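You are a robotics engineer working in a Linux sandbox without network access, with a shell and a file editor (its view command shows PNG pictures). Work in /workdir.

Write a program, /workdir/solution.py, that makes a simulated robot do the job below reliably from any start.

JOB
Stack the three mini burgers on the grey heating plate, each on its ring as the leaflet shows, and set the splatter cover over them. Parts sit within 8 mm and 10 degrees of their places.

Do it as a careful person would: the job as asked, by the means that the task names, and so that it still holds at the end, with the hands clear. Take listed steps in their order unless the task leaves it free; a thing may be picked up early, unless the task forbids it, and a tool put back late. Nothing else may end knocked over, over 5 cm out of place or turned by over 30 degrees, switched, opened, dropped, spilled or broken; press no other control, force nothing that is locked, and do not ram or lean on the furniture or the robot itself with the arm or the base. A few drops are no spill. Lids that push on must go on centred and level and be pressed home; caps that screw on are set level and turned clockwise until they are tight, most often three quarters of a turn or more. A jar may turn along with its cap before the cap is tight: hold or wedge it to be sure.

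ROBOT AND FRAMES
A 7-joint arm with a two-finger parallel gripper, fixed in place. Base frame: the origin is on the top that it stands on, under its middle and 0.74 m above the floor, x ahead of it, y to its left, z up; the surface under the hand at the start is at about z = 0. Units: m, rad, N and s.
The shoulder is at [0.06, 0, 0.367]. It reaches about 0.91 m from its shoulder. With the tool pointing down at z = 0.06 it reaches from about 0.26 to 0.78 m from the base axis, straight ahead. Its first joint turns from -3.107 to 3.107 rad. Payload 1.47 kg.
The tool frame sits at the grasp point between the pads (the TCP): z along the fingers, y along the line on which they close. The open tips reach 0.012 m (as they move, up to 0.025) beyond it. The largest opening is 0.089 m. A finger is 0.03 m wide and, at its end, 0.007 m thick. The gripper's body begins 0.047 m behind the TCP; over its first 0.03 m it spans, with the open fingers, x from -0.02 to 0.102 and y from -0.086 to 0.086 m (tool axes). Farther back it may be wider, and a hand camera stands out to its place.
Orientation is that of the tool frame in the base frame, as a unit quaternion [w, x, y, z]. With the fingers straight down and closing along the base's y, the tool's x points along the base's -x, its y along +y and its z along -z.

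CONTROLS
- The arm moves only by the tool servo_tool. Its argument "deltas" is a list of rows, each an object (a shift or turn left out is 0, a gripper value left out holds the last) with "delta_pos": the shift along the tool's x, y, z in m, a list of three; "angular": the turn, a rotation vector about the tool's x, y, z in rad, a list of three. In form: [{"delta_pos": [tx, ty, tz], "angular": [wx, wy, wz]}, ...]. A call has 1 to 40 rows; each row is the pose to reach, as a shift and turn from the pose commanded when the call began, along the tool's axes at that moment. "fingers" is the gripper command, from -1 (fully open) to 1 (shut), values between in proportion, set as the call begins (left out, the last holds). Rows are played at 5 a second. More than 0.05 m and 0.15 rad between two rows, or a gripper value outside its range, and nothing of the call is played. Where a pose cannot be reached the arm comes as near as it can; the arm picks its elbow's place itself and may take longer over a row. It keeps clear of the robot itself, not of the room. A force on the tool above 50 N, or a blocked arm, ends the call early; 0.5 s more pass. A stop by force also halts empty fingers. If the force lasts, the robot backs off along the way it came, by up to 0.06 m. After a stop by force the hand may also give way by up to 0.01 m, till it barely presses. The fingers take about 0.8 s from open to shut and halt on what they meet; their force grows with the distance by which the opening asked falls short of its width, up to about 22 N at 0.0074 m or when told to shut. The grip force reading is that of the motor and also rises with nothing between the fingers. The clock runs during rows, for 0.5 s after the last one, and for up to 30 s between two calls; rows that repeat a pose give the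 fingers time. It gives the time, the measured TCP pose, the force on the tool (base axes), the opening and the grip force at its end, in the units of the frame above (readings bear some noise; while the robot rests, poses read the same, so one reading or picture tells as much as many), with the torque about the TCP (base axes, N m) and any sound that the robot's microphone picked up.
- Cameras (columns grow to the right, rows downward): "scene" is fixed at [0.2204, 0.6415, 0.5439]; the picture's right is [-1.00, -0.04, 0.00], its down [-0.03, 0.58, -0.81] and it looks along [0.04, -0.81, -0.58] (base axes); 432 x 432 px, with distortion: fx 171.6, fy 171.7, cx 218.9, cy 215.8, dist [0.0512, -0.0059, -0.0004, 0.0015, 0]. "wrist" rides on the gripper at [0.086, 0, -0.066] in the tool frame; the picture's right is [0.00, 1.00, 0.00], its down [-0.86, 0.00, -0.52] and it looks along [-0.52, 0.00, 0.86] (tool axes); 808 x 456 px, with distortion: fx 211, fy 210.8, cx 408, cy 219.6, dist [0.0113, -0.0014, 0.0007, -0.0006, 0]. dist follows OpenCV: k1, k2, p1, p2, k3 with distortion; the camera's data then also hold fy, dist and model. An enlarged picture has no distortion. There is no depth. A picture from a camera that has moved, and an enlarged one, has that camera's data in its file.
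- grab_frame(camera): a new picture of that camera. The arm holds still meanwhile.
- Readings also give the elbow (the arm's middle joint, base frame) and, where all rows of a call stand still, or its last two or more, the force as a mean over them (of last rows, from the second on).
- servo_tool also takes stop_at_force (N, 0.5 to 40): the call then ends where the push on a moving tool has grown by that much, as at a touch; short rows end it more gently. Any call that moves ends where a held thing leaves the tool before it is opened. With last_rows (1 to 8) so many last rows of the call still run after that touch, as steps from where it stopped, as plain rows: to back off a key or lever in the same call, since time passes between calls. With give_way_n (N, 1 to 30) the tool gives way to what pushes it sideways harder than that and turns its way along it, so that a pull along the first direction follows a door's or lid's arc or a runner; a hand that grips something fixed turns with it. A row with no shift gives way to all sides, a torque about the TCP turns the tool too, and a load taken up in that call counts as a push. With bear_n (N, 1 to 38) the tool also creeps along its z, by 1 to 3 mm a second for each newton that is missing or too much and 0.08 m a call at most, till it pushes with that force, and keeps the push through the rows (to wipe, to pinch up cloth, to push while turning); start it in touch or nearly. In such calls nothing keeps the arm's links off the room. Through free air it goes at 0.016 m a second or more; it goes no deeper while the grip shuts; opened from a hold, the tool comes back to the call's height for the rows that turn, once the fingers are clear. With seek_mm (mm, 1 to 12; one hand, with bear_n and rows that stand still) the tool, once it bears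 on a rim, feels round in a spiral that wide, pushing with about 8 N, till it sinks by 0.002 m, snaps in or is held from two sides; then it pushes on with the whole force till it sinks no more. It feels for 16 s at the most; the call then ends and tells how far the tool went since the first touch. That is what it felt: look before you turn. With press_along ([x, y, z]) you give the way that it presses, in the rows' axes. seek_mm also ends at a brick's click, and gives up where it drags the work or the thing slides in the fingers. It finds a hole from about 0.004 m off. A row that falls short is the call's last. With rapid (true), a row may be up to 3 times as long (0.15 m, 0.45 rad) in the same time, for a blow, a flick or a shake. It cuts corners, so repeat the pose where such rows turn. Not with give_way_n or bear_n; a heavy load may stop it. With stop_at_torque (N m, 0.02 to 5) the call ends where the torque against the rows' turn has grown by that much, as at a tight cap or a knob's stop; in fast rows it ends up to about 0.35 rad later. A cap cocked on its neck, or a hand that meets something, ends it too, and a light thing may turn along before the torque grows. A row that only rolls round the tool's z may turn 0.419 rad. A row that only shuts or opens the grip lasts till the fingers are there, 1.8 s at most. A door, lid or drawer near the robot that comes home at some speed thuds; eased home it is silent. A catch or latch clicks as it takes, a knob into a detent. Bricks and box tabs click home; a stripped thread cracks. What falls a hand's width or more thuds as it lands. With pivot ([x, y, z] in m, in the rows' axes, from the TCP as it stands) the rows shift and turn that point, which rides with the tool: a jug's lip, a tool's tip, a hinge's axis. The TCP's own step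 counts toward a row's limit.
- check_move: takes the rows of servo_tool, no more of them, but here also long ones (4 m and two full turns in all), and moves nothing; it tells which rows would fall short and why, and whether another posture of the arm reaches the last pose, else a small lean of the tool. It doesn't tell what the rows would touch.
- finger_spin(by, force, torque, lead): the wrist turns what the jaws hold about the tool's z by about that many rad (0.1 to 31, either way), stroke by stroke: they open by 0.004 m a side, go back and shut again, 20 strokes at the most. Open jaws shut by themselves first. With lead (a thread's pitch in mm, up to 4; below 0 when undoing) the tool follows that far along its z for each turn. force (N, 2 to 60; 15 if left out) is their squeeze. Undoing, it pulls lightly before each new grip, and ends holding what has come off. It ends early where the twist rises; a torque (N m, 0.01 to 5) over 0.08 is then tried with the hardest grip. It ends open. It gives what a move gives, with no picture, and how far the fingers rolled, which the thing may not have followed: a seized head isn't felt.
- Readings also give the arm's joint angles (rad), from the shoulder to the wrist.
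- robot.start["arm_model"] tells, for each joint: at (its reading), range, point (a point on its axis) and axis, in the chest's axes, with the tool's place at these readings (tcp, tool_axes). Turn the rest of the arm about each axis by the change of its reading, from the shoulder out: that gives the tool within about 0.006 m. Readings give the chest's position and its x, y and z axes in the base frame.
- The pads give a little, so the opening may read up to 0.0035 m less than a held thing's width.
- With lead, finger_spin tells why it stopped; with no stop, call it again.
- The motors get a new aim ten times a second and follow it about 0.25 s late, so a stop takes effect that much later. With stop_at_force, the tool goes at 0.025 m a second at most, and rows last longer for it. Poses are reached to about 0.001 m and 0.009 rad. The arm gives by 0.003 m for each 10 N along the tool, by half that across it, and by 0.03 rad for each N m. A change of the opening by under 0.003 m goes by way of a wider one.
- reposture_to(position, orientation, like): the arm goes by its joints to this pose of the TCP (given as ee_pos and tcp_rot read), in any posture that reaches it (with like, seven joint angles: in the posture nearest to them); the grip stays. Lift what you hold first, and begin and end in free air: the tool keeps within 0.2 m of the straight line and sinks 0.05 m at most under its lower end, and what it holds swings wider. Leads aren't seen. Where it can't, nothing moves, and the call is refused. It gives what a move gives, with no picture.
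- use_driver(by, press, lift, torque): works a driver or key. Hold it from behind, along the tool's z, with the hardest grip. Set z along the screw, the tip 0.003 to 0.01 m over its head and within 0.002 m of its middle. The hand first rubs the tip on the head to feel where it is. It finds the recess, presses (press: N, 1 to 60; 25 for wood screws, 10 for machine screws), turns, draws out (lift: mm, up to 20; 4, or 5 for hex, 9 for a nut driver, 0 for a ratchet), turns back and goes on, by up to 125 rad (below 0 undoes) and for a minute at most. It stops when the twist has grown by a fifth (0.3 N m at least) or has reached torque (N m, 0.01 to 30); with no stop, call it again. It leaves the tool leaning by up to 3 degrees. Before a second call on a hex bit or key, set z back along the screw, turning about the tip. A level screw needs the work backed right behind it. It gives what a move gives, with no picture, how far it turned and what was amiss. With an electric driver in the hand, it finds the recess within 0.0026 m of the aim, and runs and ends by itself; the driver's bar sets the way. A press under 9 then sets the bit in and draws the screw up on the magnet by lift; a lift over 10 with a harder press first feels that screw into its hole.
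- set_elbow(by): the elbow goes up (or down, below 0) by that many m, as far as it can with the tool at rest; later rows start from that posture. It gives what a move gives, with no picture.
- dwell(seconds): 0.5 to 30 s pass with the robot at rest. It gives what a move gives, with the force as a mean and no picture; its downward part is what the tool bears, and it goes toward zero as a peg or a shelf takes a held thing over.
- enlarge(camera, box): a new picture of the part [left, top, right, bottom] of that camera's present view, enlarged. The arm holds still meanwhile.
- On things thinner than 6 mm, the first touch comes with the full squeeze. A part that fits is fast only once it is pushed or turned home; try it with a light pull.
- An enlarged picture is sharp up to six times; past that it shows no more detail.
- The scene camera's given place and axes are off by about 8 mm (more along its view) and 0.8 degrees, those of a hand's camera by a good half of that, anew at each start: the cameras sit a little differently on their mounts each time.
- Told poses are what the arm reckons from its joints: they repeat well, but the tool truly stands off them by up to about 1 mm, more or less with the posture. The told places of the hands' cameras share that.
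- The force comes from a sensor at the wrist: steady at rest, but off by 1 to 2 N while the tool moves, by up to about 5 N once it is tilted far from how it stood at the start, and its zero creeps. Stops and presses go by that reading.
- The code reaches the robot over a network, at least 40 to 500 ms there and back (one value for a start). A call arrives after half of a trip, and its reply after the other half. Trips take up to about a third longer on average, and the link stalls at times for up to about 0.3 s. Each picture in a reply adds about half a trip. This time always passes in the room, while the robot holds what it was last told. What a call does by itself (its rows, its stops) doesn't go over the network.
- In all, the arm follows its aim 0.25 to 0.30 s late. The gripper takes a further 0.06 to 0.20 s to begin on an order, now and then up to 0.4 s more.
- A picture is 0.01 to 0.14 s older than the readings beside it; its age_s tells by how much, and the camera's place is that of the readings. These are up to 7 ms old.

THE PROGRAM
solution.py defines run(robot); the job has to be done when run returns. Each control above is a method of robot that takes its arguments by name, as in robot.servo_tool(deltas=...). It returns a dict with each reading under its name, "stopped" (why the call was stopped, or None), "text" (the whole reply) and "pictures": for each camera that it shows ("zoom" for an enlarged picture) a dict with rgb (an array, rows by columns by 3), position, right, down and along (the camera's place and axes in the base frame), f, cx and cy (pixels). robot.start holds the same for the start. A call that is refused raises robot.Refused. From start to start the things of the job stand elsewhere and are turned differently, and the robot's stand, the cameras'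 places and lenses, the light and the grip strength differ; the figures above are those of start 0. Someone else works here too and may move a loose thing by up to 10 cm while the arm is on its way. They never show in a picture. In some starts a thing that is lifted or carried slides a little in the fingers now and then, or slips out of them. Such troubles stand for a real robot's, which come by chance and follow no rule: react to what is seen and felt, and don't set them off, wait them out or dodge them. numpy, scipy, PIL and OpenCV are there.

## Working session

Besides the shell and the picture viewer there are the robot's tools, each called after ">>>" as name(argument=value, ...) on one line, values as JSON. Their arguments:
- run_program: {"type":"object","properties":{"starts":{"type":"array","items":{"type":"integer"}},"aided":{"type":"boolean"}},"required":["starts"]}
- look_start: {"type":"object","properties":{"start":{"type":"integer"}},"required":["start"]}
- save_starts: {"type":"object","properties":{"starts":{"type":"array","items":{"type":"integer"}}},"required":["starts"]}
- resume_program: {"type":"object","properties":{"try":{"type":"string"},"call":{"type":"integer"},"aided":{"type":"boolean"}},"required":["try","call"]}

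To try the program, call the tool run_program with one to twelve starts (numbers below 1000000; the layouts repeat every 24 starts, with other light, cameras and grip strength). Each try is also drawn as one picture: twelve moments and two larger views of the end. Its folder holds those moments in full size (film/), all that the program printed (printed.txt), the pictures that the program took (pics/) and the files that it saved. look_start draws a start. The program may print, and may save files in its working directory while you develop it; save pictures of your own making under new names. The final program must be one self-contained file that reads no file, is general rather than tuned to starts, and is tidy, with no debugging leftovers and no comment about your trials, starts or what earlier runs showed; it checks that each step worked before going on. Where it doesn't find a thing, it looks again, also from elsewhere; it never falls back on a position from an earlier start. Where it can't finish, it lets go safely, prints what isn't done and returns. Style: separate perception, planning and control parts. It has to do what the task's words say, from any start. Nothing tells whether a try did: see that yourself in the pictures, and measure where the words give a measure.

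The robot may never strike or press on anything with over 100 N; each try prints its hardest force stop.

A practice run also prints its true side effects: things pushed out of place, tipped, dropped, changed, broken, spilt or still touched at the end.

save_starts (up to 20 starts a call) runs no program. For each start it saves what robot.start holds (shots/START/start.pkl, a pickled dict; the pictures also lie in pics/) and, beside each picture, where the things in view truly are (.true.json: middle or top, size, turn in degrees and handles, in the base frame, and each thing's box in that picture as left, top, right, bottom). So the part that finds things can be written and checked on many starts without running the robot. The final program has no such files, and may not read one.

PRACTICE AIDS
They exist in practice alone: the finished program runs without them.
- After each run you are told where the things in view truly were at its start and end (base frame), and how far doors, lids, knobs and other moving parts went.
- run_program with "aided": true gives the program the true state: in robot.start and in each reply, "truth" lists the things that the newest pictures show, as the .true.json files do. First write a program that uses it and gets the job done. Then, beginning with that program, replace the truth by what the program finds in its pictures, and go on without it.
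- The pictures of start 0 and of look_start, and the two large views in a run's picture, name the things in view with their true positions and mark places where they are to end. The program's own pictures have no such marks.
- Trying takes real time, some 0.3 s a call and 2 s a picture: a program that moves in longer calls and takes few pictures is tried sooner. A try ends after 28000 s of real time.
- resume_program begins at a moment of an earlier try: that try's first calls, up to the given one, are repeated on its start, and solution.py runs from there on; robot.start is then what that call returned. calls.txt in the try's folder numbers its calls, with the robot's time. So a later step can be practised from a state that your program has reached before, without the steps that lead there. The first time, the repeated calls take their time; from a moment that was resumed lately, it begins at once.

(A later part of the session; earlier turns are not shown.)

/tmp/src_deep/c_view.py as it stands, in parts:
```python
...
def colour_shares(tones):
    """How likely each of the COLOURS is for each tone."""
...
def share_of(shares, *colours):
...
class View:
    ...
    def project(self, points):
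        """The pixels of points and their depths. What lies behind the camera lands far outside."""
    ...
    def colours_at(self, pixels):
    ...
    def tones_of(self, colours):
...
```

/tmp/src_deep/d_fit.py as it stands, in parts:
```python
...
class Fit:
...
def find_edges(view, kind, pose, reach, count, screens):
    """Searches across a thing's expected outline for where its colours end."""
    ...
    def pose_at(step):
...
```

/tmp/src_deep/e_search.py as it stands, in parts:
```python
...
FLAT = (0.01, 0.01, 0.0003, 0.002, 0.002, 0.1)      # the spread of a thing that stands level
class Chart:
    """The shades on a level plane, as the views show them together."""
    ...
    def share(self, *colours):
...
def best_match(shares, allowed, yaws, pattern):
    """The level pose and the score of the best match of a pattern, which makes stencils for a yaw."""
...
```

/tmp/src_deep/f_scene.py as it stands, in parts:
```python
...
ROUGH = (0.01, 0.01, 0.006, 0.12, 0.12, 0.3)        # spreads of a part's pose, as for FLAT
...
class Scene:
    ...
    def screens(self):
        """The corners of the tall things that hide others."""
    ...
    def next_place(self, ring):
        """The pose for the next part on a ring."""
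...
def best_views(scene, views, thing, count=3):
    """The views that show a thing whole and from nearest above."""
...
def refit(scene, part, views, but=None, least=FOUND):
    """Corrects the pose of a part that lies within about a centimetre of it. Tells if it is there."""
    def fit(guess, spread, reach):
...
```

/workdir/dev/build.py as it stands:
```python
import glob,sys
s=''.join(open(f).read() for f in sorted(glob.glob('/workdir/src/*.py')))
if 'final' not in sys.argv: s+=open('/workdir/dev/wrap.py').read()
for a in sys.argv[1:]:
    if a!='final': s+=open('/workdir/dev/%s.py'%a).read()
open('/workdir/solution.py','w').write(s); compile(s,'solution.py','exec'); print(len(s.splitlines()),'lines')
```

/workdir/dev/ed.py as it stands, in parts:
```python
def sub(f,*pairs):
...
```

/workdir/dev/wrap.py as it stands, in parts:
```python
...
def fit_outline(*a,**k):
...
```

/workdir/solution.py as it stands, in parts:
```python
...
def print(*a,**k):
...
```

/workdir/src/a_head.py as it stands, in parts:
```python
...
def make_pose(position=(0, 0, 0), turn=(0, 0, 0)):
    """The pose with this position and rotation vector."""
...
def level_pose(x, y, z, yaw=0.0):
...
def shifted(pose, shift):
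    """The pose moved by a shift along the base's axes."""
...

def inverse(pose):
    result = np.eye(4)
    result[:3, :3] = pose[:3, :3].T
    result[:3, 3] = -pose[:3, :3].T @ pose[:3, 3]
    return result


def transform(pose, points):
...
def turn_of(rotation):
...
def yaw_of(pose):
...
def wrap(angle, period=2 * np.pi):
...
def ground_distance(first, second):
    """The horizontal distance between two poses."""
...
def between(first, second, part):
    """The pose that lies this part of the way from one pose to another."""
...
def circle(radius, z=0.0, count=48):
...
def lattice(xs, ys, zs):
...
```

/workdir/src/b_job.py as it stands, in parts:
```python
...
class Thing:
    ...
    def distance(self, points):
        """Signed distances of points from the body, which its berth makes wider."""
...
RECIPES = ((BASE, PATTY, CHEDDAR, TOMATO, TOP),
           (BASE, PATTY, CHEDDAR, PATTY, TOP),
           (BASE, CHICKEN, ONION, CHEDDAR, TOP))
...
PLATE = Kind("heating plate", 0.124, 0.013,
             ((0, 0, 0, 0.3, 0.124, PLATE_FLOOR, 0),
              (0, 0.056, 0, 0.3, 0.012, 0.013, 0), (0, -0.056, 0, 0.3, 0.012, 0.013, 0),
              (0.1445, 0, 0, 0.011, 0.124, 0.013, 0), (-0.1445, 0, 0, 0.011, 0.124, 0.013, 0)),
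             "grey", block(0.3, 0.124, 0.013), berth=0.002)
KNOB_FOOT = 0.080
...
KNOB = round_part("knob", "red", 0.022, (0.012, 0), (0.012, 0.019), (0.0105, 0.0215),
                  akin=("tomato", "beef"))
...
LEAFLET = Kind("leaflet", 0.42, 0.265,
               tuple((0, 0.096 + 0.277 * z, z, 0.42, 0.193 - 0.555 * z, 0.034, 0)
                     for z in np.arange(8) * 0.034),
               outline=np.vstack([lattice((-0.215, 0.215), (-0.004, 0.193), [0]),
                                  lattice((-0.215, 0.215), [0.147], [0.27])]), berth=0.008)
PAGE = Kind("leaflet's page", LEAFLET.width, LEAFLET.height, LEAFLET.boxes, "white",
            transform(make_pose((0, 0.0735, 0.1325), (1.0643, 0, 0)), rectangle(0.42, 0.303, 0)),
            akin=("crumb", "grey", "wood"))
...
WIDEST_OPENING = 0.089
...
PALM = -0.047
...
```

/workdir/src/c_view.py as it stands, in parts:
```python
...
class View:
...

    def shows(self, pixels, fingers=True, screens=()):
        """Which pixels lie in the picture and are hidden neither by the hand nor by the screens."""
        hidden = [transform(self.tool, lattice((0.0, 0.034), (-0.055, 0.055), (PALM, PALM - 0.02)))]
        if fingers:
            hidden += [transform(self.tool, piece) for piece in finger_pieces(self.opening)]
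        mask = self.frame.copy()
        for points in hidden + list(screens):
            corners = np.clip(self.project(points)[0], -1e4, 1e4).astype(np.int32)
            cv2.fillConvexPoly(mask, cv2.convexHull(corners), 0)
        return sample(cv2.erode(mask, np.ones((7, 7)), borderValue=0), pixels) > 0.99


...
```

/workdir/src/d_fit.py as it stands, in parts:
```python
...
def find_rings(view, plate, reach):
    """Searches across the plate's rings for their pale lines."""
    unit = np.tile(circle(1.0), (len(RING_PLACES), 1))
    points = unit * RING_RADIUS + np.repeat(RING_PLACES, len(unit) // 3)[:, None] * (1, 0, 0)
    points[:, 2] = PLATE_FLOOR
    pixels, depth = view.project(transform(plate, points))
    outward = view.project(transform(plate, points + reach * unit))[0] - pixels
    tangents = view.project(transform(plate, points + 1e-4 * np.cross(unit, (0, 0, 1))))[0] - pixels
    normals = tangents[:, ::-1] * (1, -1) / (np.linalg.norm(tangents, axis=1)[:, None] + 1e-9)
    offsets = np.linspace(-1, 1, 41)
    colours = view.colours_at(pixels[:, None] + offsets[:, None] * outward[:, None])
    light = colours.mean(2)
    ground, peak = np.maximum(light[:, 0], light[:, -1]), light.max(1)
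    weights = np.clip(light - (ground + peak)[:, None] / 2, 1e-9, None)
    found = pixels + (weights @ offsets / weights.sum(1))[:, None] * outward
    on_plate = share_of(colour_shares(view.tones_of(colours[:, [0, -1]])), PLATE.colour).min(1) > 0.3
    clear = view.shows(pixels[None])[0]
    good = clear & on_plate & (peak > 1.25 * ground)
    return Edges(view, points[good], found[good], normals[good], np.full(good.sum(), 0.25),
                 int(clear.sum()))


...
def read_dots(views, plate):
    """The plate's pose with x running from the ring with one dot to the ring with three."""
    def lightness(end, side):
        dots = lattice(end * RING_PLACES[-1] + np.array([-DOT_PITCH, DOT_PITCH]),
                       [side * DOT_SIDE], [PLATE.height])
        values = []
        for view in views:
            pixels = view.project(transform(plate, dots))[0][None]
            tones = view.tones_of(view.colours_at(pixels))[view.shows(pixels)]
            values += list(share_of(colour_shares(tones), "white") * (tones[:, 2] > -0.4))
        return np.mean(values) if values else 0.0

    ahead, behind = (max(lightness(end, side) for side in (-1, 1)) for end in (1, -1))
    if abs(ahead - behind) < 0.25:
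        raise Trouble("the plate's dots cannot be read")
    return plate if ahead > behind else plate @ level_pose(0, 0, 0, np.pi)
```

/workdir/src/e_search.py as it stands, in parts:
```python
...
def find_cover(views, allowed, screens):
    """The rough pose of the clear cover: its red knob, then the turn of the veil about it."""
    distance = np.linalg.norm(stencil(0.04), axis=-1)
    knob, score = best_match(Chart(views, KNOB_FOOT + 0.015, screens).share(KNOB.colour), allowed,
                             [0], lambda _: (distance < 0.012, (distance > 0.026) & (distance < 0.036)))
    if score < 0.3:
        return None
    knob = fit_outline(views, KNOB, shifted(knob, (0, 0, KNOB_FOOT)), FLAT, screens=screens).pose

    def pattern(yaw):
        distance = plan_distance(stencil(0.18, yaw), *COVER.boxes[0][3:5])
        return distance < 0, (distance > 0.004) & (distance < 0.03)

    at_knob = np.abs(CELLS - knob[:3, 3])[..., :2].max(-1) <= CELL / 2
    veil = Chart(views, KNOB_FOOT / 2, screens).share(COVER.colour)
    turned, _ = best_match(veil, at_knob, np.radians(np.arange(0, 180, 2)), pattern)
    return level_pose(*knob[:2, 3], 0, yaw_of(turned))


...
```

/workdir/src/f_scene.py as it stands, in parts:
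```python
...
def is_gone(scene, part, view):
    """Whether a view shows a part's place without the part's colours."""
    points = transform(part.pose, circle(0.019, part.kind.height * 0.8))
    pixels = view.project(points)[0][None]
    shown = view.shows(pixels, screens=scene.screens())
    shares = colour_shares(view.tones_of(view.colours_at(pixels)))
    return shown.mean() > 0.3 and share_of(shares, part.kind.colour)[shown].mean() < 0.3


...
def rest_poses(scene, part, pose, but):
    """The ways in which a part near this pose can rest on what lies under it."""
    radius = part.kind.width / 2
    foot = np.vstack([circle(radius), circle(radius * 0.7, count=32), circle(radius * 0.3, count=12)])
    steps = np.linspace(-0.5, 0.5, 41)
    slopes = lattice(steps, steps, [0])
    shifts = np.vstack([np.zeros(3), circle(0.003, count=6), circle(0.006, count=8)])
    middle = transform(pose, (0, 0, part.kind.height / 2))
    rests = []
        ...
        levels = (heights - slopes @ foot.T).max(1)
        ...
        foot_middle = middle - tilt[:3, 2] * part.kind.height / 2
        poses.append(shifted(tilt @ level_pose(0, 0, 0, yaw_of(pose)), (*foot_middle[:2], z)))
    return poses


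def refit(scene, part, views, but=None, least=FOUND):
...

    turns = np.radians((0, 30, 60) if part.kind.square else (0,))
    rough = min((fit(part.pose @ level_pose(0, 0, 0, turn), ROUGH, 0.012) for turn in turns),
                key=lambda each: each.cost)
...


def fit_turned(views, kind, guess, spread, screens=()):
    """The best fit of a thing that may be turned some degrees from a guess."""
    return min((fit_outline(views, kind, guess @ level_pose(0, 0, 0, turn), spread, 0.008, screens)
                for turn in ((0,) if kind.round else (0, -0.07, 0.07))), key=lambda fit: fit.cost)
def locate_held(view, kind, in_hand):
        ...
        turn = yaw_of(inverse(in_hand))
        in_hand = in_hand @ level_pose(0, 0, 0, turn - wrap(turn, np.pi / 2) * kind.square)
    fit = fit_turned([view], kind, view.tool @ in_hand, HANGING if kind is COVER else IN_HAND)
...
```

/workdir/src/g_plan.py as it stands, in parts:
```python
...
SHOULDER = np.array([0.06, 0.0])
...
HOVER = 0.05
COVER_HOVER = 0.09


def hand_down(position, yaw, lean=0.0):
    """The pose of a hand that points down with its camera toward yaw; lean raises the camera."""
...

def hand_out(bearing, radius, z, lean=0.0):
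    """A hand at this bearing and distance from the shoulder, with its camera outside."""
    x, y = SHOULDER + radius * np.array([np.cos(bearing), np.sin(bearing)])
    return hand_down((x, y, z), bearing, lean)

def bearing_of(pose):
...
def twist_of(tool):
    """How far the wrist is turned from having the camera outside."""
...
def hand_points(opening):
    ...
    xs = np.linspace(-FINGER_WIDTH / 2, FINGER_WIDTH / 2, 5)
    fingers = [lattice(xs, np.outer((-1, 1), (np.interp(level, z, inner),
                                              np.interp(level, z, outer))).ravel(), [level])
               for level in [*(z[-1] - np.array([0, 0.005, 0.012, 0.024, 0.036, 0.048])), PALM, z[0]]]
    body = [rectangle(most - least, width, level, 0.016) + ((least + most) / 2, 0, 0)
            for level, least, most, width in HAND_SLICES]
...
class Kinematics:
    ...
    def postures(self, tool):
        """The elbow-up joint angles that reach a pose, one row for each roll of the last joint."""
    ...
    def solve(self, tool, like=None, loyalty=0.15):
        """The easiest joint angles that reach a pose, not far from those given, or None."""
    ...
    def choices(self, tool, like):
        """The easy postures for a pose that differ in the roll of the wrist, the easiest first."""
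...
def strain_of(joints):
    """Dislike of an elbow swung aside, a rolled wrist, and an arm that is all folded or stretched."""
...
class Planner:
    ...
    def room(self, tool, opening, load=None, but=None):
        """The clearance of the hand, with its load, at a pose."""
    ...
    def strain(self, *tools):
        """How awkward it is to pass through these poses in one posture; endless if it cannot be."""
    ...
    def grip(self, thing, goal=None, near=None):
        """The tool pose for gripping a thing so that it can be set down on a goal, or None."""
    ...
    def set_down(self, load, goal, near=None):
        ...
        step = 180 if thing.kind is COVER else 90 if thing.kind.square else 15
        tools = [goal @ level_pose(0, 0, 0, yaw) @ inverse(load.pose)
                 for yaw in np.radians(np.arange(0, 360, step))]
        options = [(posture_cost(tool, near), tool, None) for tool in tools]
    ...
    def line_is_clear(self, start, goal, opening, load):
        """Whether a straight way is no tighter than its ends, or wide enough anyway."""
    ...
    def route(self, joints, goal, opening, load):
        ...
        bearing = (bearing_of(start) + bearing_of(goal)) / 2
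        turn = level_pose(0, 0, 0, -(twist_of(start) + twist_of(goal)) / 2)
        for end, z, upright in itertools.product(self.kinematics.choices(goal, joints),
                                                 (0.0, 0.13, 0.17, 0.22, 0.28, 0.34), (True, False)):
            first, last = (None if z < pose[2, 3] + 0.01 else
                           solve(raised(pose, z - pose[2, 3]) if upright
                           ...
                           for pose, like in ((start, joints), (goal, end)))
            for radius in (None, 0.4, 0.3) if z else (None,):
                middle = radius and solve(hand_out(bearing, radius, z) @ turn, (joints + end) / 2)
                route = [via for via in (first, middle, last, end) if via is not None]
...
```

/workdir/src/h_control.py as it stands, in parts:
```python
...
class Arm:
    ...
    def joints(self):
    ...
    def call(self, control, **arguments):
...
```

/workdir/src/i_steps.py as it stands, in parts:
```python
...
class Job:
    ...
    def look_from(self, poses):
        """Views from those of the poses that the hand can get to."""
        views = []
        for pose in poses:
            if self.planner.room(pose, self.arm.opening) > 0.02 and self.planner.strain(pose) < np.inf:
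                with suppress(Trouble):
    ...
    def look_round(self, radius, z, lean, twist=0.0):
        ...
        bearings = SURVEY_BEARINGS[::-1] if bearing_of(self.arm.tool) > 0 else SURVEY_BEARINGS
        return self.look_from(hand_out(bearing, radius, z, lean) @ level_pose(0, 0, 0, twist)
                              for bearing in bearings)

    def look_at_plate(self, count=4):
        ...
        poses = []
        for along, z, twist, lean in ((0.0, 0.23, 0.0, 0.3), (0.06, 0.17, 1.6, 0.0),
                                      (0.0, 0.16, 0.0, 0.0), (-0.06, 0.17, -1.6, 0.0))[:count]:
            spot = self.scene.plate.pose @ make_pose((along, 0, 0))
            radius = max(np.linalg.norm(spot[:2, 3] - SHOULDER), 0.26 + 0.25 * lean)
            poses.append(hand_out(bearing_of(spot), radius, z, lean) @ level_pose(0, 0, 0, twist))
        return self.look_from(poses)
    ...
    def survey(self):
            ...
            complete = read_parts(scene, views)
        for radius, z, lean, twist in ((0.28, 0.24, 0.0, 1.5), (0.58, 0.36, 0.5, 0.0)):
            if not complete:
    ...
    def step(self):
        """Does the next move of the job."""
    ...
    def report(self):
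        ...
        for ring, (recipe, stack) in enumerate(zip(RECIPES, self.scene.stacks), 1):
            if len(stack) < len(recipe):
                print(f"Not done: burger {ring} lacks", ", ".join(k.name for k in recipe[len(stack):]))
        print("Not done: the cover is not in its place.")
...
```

```bash
cd /workdir; python dev/build.py final; python -m pyflakes solution.py 2>&1 | head; python - <<'E'
import ast,re,collections
s=open('/workdir/solution.py').read()
t=ast.parse(s)
names=collections.Counter(re.findall(r'[A-Za-z_][A-Za-z_0-9]*',s))
defs=set()
for n in ast.walk(t):
    if isinstance(n,(ast.FunctionDef,ast.ClassDef)):
        defs.add(n.name)
        if isinstance(n,ast.FunctionDef):
            used={x.id for x in ast.walk(n) if isinstance(x,ast.Name) and isinstance(x.ctx,ast.Load)}
            for a in n.args.args:
                if a.arg not in used and a.arg not in('self','_'): print('unused arg',n.name,a.arg)
            stored={x.id for x in ast.walk(n) if isinstance(x,ast.Name) and isinstance(x.ctx,ast.Store)}
            for v in stored-used:
                if v!='_': print('unused var',n.name,v)
    if isinstance(n,ast.Assign):
        for x in n.targets:
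            for y in ast.walk(x):
                if isinstance(y,ast.Name): defs.add(y.id)
                if isinstance(y,ast.Attribute): defs.add(y.attr)
    if isinstance(n,(ast.Import,ast.ImportFrom)):
        for a in n.names: defs.add(a.name)
print([d for d in defs if names[d]<2])
print([(i+1,len(l)) for i,l in enumerate(s.splitlines()) if len(l)>100])
E
```

```text
1921 lines
python3.13: No module named pyflakes
unused var find_rings depth
['run', 'numpy']
[(255, 101), (545, 103), (552, 101), (578, 101), (653, 105), (677, 101), (684, 102), (721, 104), (848, 101), (859, 102), (888, 106), (948, 102), (969, 102), (1006, 103), (1068, 102), (1104, 102), (1135, 103), (1148, 107), (1153, 102), (1161, 104), (1167, 102), (1169, 104), (1187, 101), (1203, 103), (1270, 106), (1283, 105), (1292, 103), (1302, 101), (1307, 104), (1315, 107), (1325, 105), (1347, 101), (1438, 101), (1456, 109), (1512, 103), (1555, 103), (1768, 104), (1809, 102), (1834, 101), (1906, 103)]
```

```bash
cd /workdir; cat dev/ed.py; for f in src/*.py; do awk -v f=$f 'length>100{print f":"NR": "$0}' $f; done
```

```text
def sub(f,*pairs):
    p='/workdir/src/%s.py'%f; s=open(p).read()
    for a,b in zip(pairs[::2],pairs[1::2]):
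        assert s.count(a)==1,(f,a,s.count(a)); s=s.replace(a,b)
    open(p,'w').write(s)
def cut(f,a,b,new):
    """replace from start of a up to start of b"""
    p='/workdir/src/%s.py'%f; s=open(p).read(); i=s.index(a); j=s.index(b,i+1) if b else len(s)
    open(p,'w').write(s[:i]+new+s[j:])
src/b_job.py:130:              outline=np.vstack([lattice((-0.2, 0.138), (-0.13, 0.216), (0.069, 0.1)), circle(0.11)]))
src/d_fit.py:128:         return guess @ pivot @ make_pose(step[:3] * spread[:3], step[3:] * spread[3:]) @ inverse(pivot)
src/d_fit.py:135:         edges = [find_edges(view, kind, pose_at(step), max(0.002, reach * narrowing), count, screens)
src/d_fit.py:161:     on_plate = share_of(colour_shares(view.tones_of(colours[:, [0, -1]])), PLATE.colour).min(1) > 0.3
src/e_search.py:25:             total[shown] += colour_shares(view.tones_of(view.colours_at(pixels)[shown])) * trust[:, None]
src/e_search.py:49:     """By how much the shares under the inner stencil exceed those under the outer, for each cell."""
src/e_search.py:56:     """The level pose and the score of the best match of a pattern, which makes stencils for a yaw."""
src/e_search.py:93:                              [0], lambda _: (distance < 0.012, (distance > 0.026) & (distance < 0.036)))
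src/f_scene.py:97:     scene.leaflet = Thing(LEAFLET, fit_outline(views, PAGE, pose, FLAT, 0.012, scene.screens()).pose)
src/f_scene.py:108:     return max((pose @ level_pose(0, 0, 0, quarter * np.pi / 2) for quarter in range(4)), key=on_rail)
src/f_scene.py:137:             if wanted[part.kind] > 0 and not known and refit(scene, part, best_views(scene, views, part)):
src/f_scene.py:197:     foot = np.vstack([circle(radius), circle(radius * 0.7, count=32), circle(radius * 0.3, count=12)])
src/f_scene.py:218:     """Corrects the pose of a part that lies within about a centimetre of it. Tells if it is there."""
src/f_scene.py:255:     """The standing cover's pose, or None: its knob tells where it is, its outline how it is turned."""
src/g_plan.py:57:                for level in [*(z[-1] - np.array([0, 0.005, 0.012, 0.024, 0.036, 0.048])), PALM, z[0]]]
src/g_plan.py:93:         self.tool = make_pose(np.array(model["tcp"]) + chest, turn_of(np.array(model["tool_axes"]).T))
src/g_plan.py:124:             cosine = -(along * hinge).sum(1) / np.tan(q4 - span_angle) / np.linalg.norm(square, axis=1)
src/g_plan.py:137:         return joints[np.all((joints > self.limits[:, 0] + 0.08) & (joints < self.limits[:, 1] - 0.08), 1)]
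src/g_plan.py:142:         cost = strain_of(postures) + (0 if like is None else loyalty * np.abs(postures - like).sum(1))
src/g_plan.py:150:             if cost[index] < cost.min() + 1 and all(abs(postures[index, 4] - q[4]) > 2 for q in chosen):
src/g_plan.py:156:     """Dislike of an elbow swung aside, a rolled wrist, and an arm that is all folded or stretched."""
src/g_plan.py:158:     return (q3 * (0.2 + 2 * q2) + 0.1 * q5 + 5 * np.maximum(0, q4 - 2.97) + 2 * np.maximum(0, 0.9 - q4))
src/g_plan.py:176:     """Chooses grips, ways to set things down, viewpoints and routes that keep clear of the scene."""
src/g_plan.py:192:         balls = np.vstack([np.linspace(points[3], points[4], 5), np.linspace(points[5], points[6], 3)])
src/g_plan.py:259:             for yaw, lean in itertools.product(np.radians(np.arange(0, 360, 90 if kind.square else step)),
src/g_plan.py:272:         """The best tool pose for setting a load on a goal, turned as its shape allows, with its cost."""
src/g_plan.py:281:         """A pose above a grip, and aside if it can be, from which the thing shows at another angle."""
src/g_plan.py:291:         """The nearest places on bare table where a part is out of the way and easy to grip again."""
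src/g_plan.py:296:         room = np.min([thing.distance(cells + (0, 0, 0.002)) - (0.05 if thing.kind.height > 0.05 else 0)
src/g_plan.py:304:         rooms = [self.room(between(start, goal, part), opening, load) for part in np.linspace(0, 1, count)]
src/g_plan.py:314:             if self.room(pose, opening, load) >= least and self.line_is_clear(tool, pose, opening, load):
src/g_plan.py:336:                                                  (0.0, 0.13, 0.17, 0.22, 0.28, 0.34), (True, False)):
src/h_control.py:63:         """Moves the tool straight, ever more slowly, till a touch. Tells how far it stayed short."""
src/h_control.py:81:         self.call("servo_tool", deltas=[{}], fingers=float(np.clip(1 - 2 * opening / WIDEST_OPENING, -1, 1)))
src/i_steps.py:35:             if near and attempt != 1 and planner.line_is_clear(arm.tool, goal, arm.opening, self.load):
src/i_steps.py:78:             if self.planner.room(pose, self.arm.opening) > 0.02 and self.planner.strain(pose) < np.inf:
src/i_steps.py:291:         """Lowers the load till it rests. A cover that meets the plate's rim is tried a little aside."""
src/i_steps.py:332:         return [ring for ring, stack in enumerate(stacks) if len(stack) == layer < len(RECIPES[ring])]
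src/i_steps.py:357:                  and all(other is part or ground_distance(other.pose, scene.next_place(ring)) > 0.062
src/i_steps.py:429:                 print(f"Not done: burger {ring} lacks", ", ".join(k.name for k in recipe[len(stack):]))
```

```bash
cd /workdir; cp -r src dev/src_025; python - <<'E'
exec(open('dev/ed.py').read())
sub('b_job','''             outline=np.vstack([lattice((-0.2, 0.138), (-0.13, 0.216), (0.069, 0.1)), circle(0.11)]))''',
'''             outline=np.vstack([lattice((-0.2, 0.138), (-0.13, 0.216), (0.069, 0.1)),
                                circle(0.11)]))''')
sub('d_fit','''        return guess @ pivot @ make_pose(step[:3] * spread[:3], step[3:] * spread[3:]) @ inverse(pivot)
''','''        return guess @ pivot @ make_pose(*np.split(step * spread, 2)) @ inverse(pivot)
''',
'''        edges = [find_edges(view, kind, pose_at(step), max(0.002, reach * narrowing), count, screens)
                 for view in views]
''','''        pose, narrowed = pose_at(step), max(0.002, reach * narrowing)
        edges = [find_edges(view, kind, pose, narrowed, count, screens) for view in views]
''',
'''    on_plate = share_of(colour_shares(view.tones_of(colours[:, [0, -1]])), PLATE.colour).min(1) > 0.3
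''','''    on_plate = share_of(view.shares_of(colours[:, [0, -1]]), PLATE.colour).min(1) > 0.3
''',
'''    pixels, depth = view.project(transform(plate, points))
    outward''','''    pixels = view.project(transform(plate, points))[0]
    outward''')
sub('c_view','''    def shows(self, pixels''','''    def shares_of(self, colours):
        return colour_shares(self.tones_of(colours))

    def shows(self, pixels''')
sub('e_search','''colour_shares(view.tones_of(view.colours_at(pixels)[shown])) * trust''','''view.shares_of(view.colours_at(pixels)[shown]) * trust''',
'"""By how much the shares under the inner stencil exceed those under the outer, for each cell."""','"""For each cell, by how much the shares under the inner stencil exceed the outer one\'s."""',
'"""The level pose and the score of the best match of a pattern, which makes stencils for a yaw."""','"""The pose and the score of the best match of a pattern, which makes stencils for a yaw."""',
'''    knob, score = best_match(Chart(views, KNOB_FOOT + 0.015, screens).share(KNOB.colour), allowed,
                             [0], lambda _: (distance < 0.012, (distance > 0.026) & (distance < 0.036)))
''','''    spot = distance < 0.012, (distance > 0.026) & (distance < 0.036)
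    red = Chart(views, KNOB_FOOT + 0.015, screens).share(KNOB.colour)
    knob, score = best_match(red, allowed, [0], lambda _: spot)
''')
sub('f_scene','''    scene.leaflet = Thing(LEAFLET, fit_outline(views, PAGE, pose, FLAT, 0.012, scene.screens()).pose)
''','''    pose = fit_outline(views, PAGE, pose, FLAT, 0.012, scene.screens()).pose
    scene.leaflet = Thing(LEAFLET, pose)
''',
'''    return max((pose @ level_pose(0, 0, 0, quarter * np.pi / 2) for quarter in range(4)), key=on_rail)''',
'''    return max((turned(pose, quarter * np.pi / 2) for quarter in range(4)), key=on_rail)''',
'''            if wanted[part.kind] > 0 and not known and refit(scene, part, best_views(scene, views, part)):''',
'''            if wanted[part.kind] > 0 and not known \\
                    and refit(scene, part, best_views(scene, views, part)):''',
'''    foot = np.vstack([circle(radius), circle(radius * 0.7, count=32), circle(radius * 0.3, count=12)])''',
'''    foot = np.vstack([circle(radius), circle(radius * 0.7, 0, 32), circle(radius * 0.3, 0, 12)])''',
'"""Corrects the pose of a part that lies within about a centimetre of it. Tells if it is there."""','"""Corrects a part\'s pose by up to about a centimetre. Tells whether the part is there."""',
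'"""The standing cover\'s pose, or None: its knob tells where it is, its outline how it is turned."""','"""The standing cover\'s pose, or None. Its knob tells its place, its outline its turn."""',
'colour_shares(view.tones_of(view.colours_at(pixels)))','view.shares_of(view.colours_at(pixels))',
'fit(part.pose @ level_pose(0, 0, 0, turn), ROUGH','fit(turned(part.pose, turn), ROUGH',
'shifted(tilt @ level_pose(0, 0, 0, yaw_of(pose)), ','shifted(turned(tilt, yaw_of(pose)), ',
'guess @ level_pose(0, 0, 0, turn), spread','turned(guess, turn), spread',
'in_hand = in_hand @ level_pose(0, 0, 0, turn - wrap(turn, np.pi / 2) * kind.square)','in_hand = turned(in_hand, turn - wrap(turn, np.pi / 2) * kind.square)')
sub('a_head','''def inverse(pose):''','''def turned(pose, yaw):
    """The pose turned about its own z."""
    return pose @ level_pose(0, 0, 0, yaw)


def inverse(pose):''')
sub('e_search','''    turned, _ = best_match(veil, at_knob, np.radians(np.arange(0, 180, 2)), pattern)
    return level_pose(*knob[:2, 3], 0, yaw_of(turned))''','''    match, _ = best_match(veil, at_knob, np.radians(np.arange(0, 180, 2)), pattern)
    return level_pose(*knob[:2, 3], 0, yaw_of(match))''')
sub('d_fit','plate @ level_pose(0, 0, 0, np.pi)','turned(plate, np.pi)')
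sub('g_plan','''    fingers = [lattice(xs, np.outer((-1, 1), (np.interp(level, z, inner),
                                              np.interp(level, z, outer))).ravel(), [level])
               for level in [*(z[-1] - np.array([0, 0.005, 0.012, 0.024, 0.036, 0.048])), PALM, z[0]]]
''','''    levels = [*(z[-1] - np.array([0, 0.005, 0.012, 0.024, 0.036, 0.048])), PALM, z[0]]
    fingers = [lattice(xs, np.outer((-1, 1), (np.interp(level, z, inner),
                                              np.interp(level, z, outer))).ravel(), [level])
               for level in levels]
''',
'''        self.tool = make_pose(np.array(model["tcp"]) + chest, turn_of(np.array(model["tool_axes"]).T))''',
'''        self.tool = make_pose(model["tcp"] + chest, turn_of(np.array(model["tool_axes"]).T))''',
'''            cosine = -(along * hinge).sum(1) / np.tan(q4 - span_angle) / np.linalg.norm(square, axis=1)
''','''            slant = np.tan(q4 - span_angle) * np.linalg.norm(square, axis=1)
            cosine = -(along * hinge).sum(1) / slant
''',
'''        return joints[np.all((joints > self.limits[:, 0] + 0.08) & (joints < self.limits[:, 1] - 0.08), 1)]''',
'''        least, most = self.limits.T
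        return joints[np.all((joints > least + 0.08) & (joints < most - 0.08), axis=1)]''',
'''        cost = strain_of(postures) + (0 if like is None else loyalty * np.abs(postures - like).sum(1))
''','''        cost = strain_of(postures)
        if like is not None:
            cost += loyalty * np.abs(postures - like).sum(1)
''',
'''            if cost[index] < cost.min() + 1 and all(abs(postures[index, 4] - q[4]) > 2 for q in chosen):
''','''            differs = all(abs(postures[index, 4] - other[4]) > 2 for other in chosen)
            if differs and cost[index] < cost.min() + 1:
''',
'"""Dislike of an elbow swung aside, a rolled wrist, and an arm that is all folded or stretched."""','"""Dislike of an elbow swung aside, a rolled wrist, and a folded or stretched arm."""',
'''    return (q3 * (0.2 + 2 * q2) + 0.1 * q5 + 5 * np.maximum(0, q4 - 2.97) + 2 * np.maximum(0, 0.9 - q4))''',
'''    return (q3 * (0.2 + 2 * q2) + 0.1 * q5
            + 5 * np.maximum(0, q4 - 2.97) + 2 * np.maximum(0, 0.9 - q4))''',
'"""Chooses grips, ways to set things down, viewpoints and routes that keep clear of the scene."""','"""Chooses grips, ways to set down, viewpoints and routes that keep clear of the scene."""',
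'''        balls = np.vstack([np.linspace(points[3], points[4], 5), np.linspace(points[5], points[6], 3)])''',
'''        balls = np.vstack([np.linspace(*points[3:5], 5), np.linspace(*points[5:7], 3)])''',
'''            for yaw, lean in itertools.product(np.radians(np.arange(0, 360, 90 if kind.square else step)),
                                               leans):
''','''            yaws = np.radians(np.arange(0, 360, 90 if kind.square else step))
            for yaw, lean in itertools.product(yaws, leans):
''',
'"""The best tool pose for setting a load on a goal, turned as its shape allows, with its cost."""','"""The cost and the tool pose for setting a load on a goal, turned as its shape allows."""',
'"""A pose above a grip, and aside if it can be, from which the thing shows at another angle."""','"""A pose above a grip, and aside if it can be, that shows the thing at another angle."""',
'"""The nearest places on bare table where a part is out of the way and easy to grip again."""','"""The nearest places on bare table where a part is out of the way and easy to grip."""',
'''        room = np.min([thing.distance(cells + (0, 0, 0.002)) - (0.05 if thing.kind.height > 0.05 else 0)
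''','''        room = np.min([thing.distance(cells + (0, 0, 0.002)) - 0.05 * (thing.kind.height > 0.05)
''',
'''        rooms = [self.room(between(start, goal, part), opening, load) for part in np.linspace(0, 1, count)]''',
'''        rooms = [self.room(between(start, goal, part), opening, load)
                 for part in np.linspace(0, 1, count)]''',
'''            if self.room(pose, opening, load) >= least and self.line_is_clear(tool, pose, opening, load):''',
'''            if self.room(pose, opening, load) >= least \\
                    and self.line_is_clear(tool, pose, opening, load):''',
'''        for end, z, upright in itertools.product(self.kinematics.choices(goal, joints),
                                                 (0.0, 0.13, 0.17, 0.22, 0.28, 0.34), (True, False)):
''','''        ends = self.kinematics.choices(goal, joints)
        for end, z, upright in itertools.product(ends, ROUTE_HEIGHTS, (True, False)):
''',
'COVER_HOVER = 0.09\n','COVER_HOVER = 0.09\nROUTE_HEIGHTS = (0.0, 0.13, 0.17, 0.22, 0.28, 0.34)\n',
'''        tools = [goal @ level_pose(0, 0, 0, yaw) @ inverse(load.pose)
                 for yaw in np.radians(np.arange(0, 360, step))]''','''        tools = [turned(goal, yaw) @ inverse(load.pose)
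                 for yaw in np.radians(np.arange(0, 360, step))]''',
'''        turn = level_pose(0, 0, 0, -(twist_of(start) + twist_of(goal)) / 2)''','''        twist = (twist_of(start) + twist_of(goal)) / 2''',
'''solve(hand_out(bearing, radius, z) @ turn, (joints + end) / 2)''','''solve(hand_out(bearing, radius, z, 0, twist), (joints + end) / 2)''',
'''def hand_out(bearing, radius, z, lean=0.0):
    """A hand at this bearing and distance from the shoulder, with its camera outside."""
    x, y = SHOULDER + radius * np.array([np.cos(bearing), np.sin(bearing)])
    return hand_down((x, y, z), bearing, lean)''','''def hand_out(bearing, radius, z, lean=0.0, twist=0.0):
    """A hand at this bearing and distance from the shoulder; untwisted, its camera is outside."""
    x, y = SHOULDER + radius * np.array([np.cos(bearing), np.sin(bearing)])
    return turned(hand_down((x, y, z), bearing, lean), -twist)''')
sub('h_control','"""Moves the tool straight, ever more slowly, till a touch. Tells how far it stayed short."""','"""Moves straight, ever more slowly, till a touch. Tells how far the tool stayed short."""',
'''        self.call("servo_tool", deltas=[{}], fingers=float(np.clip(1 - 2 * opening / WIDEST_OPENING, -1, 1)))''',
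'''        command = np.clip(1 - 2 * opening / WIDEST_OPENING, -1, 1)
        self.call("servo_tool", deltas=[{}], fingers=float(command))''')
sub('i_steps','''            if near and attempt != 1 and planner.line_is_clear(arm.tool, goal, arm.opening, self.load):''',
'''            if near and attempt != 1 \\
                    and planner.line_is_clear(arm.tool, goal, arm.opening, self.load):''',
'''        views = []
        for pose in poses:
            if self.planner.room(pose, self.arm.opening) > 0.02 and self.planner.strain(pose) < np.inf:''',
'''        planner, views = self.planner, []
        for pose in poses:
            if planner.room(pose, self.arm.opening) > 0.02 and planner.strain(pose) < np.inf:''',
'''        return self.look_from(hand_out(bearing, radius, z, lean) @ level_pose(0, 0, 0, twist)
                              for bearing in bearings)''','''        return self.look_from(hand_out(bearing, radius, z, lean, twist) for bearing in bearings)''',
'''(0.06, 0.17, 1.6, 0.0),
                                      (0.0, 0.16, 0.0, 0.0), (-0.06, 0.17, -1.6, 0.0))''','''(0.06, 0.17, -1.6, 0.0),
                                      (0.0, 0.16, 0.0, 0.0), (-0.06, 0.17, 1.6, 0.0))''',
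'hand_out(bearing_of(spot), radius, z, lean) @ level_pose(0, 0, 0, twist))','hand_out(bearing_of(spot), radius, z, lean, twist))',
'(0.28, 0.24, 0.0, 1.5)','(0.28, 0.24, 0.0, -1.5)',
'"""Lowers the load till it rests. A cover that meets the plate\'s rim is tried a little aside."""','"""Lowers the load till it rests. A cover that meets the plate\'s rim is tried aside."""',
'''        return [ring for ring, stack in enumerate(stacks) if len(stack) == layer < len(RECIPES[ring])]''',
'''        return [ring for ring, recipe in enumerate(RECIPES)
                if len(stacks[ring]) == layer < len(recipe)]''',
'''                 and all(other is part or ground_distance(other.pose, scene.next_place(ring)) > 0.062
                         for other in strays)]''','''                 and all(ground_distance(other.pose, scene.next_place(ring)) > 0.062
                         for other in strays if other is not part)]''',
'''            if len(stack) < len(recipe):
                print(f"Not done: burger {ring} lacks", ", ".join(k.name for k in recipe[len(stack):]))''',
'''            lacking = ", ".join(kind.name for kind in recipe[len(stack):])
            if lacking:
                print(f"Not done: burger {ring} lacks {lacking}.")''')
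E
for f in src/*.py; do awk -v f=$f 'length>100{print f":"NR": "$0}' $f; done; grep -n "level_pose(0, 0, 0" src/*.py; grep -n "turned" src/*.py | grep -v '"""'; python dev/build.py final; cat dev/simplan.py | head -40
```

```text
src/g_plan.py:352:                 middle = radius and solve(hand_out(bearing, radius, z, 0, twist), (joints + end) / 2)
src/a_head.py:50:    return pose @ level_pose(0, 0, 0, yaw)
src/e_search.py:45:    return transform(level_pose(0, 0, 0, -yaw), grid)[..., :2]
src/g_plan.py:366:    return level_pose(0, 0, 0, yaw) @ hand_down(spot, 0.0, lean) @ make_pose(np.negative(contact))
src/a_head.py:48:def turned(pose, yaw):
src/d_fit.py:211:    return plate if ahead > behind else turned(plate, np.pi)
src/f_scene.py:109:    return max((turned(pose, quarter * np.pi / 2) for quarter in range(4)), key=on_rail)
src/f_scene.py:215:        poses.append(shifted(turned(tilt, yaw_of(pose)), (*foot_middle[:2], z)))
src/f_scene.py:225:    rough = min((fit(turned(part.pose, turn), ROUGH, 0.012) for turn in turns),
src/f_scene.py:240:def fit_turned(views, kind, guess, spread, screens=()):
src/f_scene.py:242:    return min((fit_outline(views, kind, turned(guess, turn), spread, 0.008, screens)
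src/f_scene.py:248:    # The spreads are meant along the tool's axes, so a part's frame is turned to match them.
src/f_scene.py:251:        in_hand = turned(in_hand, turn - wrap(turn, np.pi / 2) * kind.square)
src/f_scene.py:252:    fit = fit_turned([view], kind, view.tool @ in_hand, HANGING if kind is COVER else IN_HAND)
src/f_scene.py:261:    fit = fit_turned(views, COVER, knob.pose @ inverse(TO_KNOB), AT_KNOB, scene.screens())
src/g_plan.py:30:    return turned(hand_down((x, y, z), bearing, lean), -twist)
src/g_plan.py:283:        tools = [turned(goal, yaw) @ inverse(load.pose)
1946 lines
"""offline run of the job's planning with perfect perception. usage: simplan.py run-globs"""
exec(open('/workdir/dev/load.py').read())
KN={k.name:k for k in NAMES.values()}; KN['stand']=STAND
def load_scene(d,n=1):
    sc=Scene()
    for name,pose in pickle.load(open(d+'/scene%d.pkl'%n,'rb')):
        if name=='table': sc.table=pose; continue
        t=Thing(KN[name],pose)
        if t.kind in PARTS: sc.loose.append(t)
        elif t.kind is PLATE: sc.plate=t
        elif t.kind is COVER: sc.cover=t
        elif t.kind is LEAFLET: sc.leaflet=t
        elif t.kind is not STAND: sc.boards.append(t)
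    return sc
class FakeArm:
    def __init__(s,K): s.K=K; s.tool=hand_out(0,.44,.39,.45); s.joints=K.solve(s.tool); s.opening=.089; s.reading={'stopped':None}; s.log=[]
    def slide(s,g):
        q=s.K.solve(g,s.joints); s.tool=g
        if q is not None and not is_like(q,s.joints): s.log.append('X!')
        if q is None: s.log.append('X')
        else: s.joints=q; s.log.append('s')
        return True
    def feel_to(s,g): s.slide(g); return 0.0
    def swing(s,t,q): s.tool,s.joints=t,q; s.log.append('W'); return True
    def set_fingers(s,o): s.opening=o
    def squeeze(s,o): s.opening=o+.003
    def load_stirred(s): return False
    def is_at(s,p,t=.003): return True
    def holds(s): return True
    def look(s): return None
follow_parts=lambda *a: None; locate_held=lambda v,k,p: p
_wo=Planner.way_out
def _w(s,*a): print('   way out'); return _wo(s,*a)
Planner.way_out=_w
class Sim(Job):
    def find(s,t,v): return True
    def check_place(s,v,g): pass
    def drop_disturbed(s,v): return False
    def survey(s): raise SystemExit
    def approach(s,t,g):
```

```bash
cd /workdir; python - <<'E'
exec(open('dev/ed.py').read())
sub('g_plan','''                middle = radius and solve(hand_out(bearing, radius, z, 0, twist), (joints + end) / 2)
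''','''                middle = radius and solve(hand_out(bearing, radius, z, 0, twist), halfway)
''','''            for radius in (None, 0.4, 0.3) if z else (None,):''','''            halfway = (joints + end) / 2
            for radius in (None, 0.4, 0.3) if z else (None,):''')
E
python dev/build.py final; ls runs | tail -14; time python dev/simplan.py runs/025_start147 2>&1 | tail -8
```

```text
1947 lines
024_start140
024_start142
025_start147
025_start148
025_start149
025_start150
025_start152
025_start153
025_start154
025_start157
025_start159
025_start163
025_start165
025_start167
real	0m0.499s
user	0m0.585s
sys	0m0.068s
```

```bash
cd /workdir; sed -n 40,80p dev/simplan.py; time python dev/simplan.py 025_start147 2>&1 | tail -8
```

```text
    def approach(s,t,g):
        r=Job.approach(s,t,g); s.info='%-14s %s tilt %2.0f grip tw %5.2f ln %5.2f'%(t.kind.name,t.pose[:2,3].round(2),np.degrees(tilt_of(t.pose)),twist_of(r),np.arcsin((inverse(t.pose)@r)[2,0])); return r
    def let_go(s):
        s.info+=' | put tw %5.2f q %s'%(twist_of(s.arm.tool),s.arm.joints.round(1)); Job.let_go(s)
def simulate(d,verbose):
    class R: start=pickle.load(open('/workdir/shots/0/start.pkl','rb'))
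    j=Sim(R); j.scene=j.planner.scene=load_scene(d); j.arm=FakeArm(j.planner.kinematics); t00=time.time(); n=0; mx=0
    while not j.covered and n<30:
        t0=time.time(); j.arm.log=[]; n+=1; j.info=''
        try: j.step()
        except Trouble as e: print(os.path.basename(d),'move',n,'TROUBLE',e,j.info); return j
        if verbose: print(n,j.info,''.join(j.arm.log),'%.1fs'%(time.time()-t0))
        elif 'X' in j.arm.log: print('   unreachable',n,j.info,''.join(j.arm.log))
    print(os.path.basename(d),'moves',n,'covered',j.covered,'cpu %.0f'%(time.time()-t00)); return j
if sys.argv[0].endswith('simplan.py'):
    for a in sys.argv[1:]:
        for d in sorted(glob.glob('/workdir/runs/%s*'%a)):
            if os.path.exists(d+'/scene1.pkl'): simulate(d,'-v' in sys.argv)
025_start147 moves 17 covered True cpu 65
real	1m5.272s
user	1m4.561s
sys	0m0.126s
```

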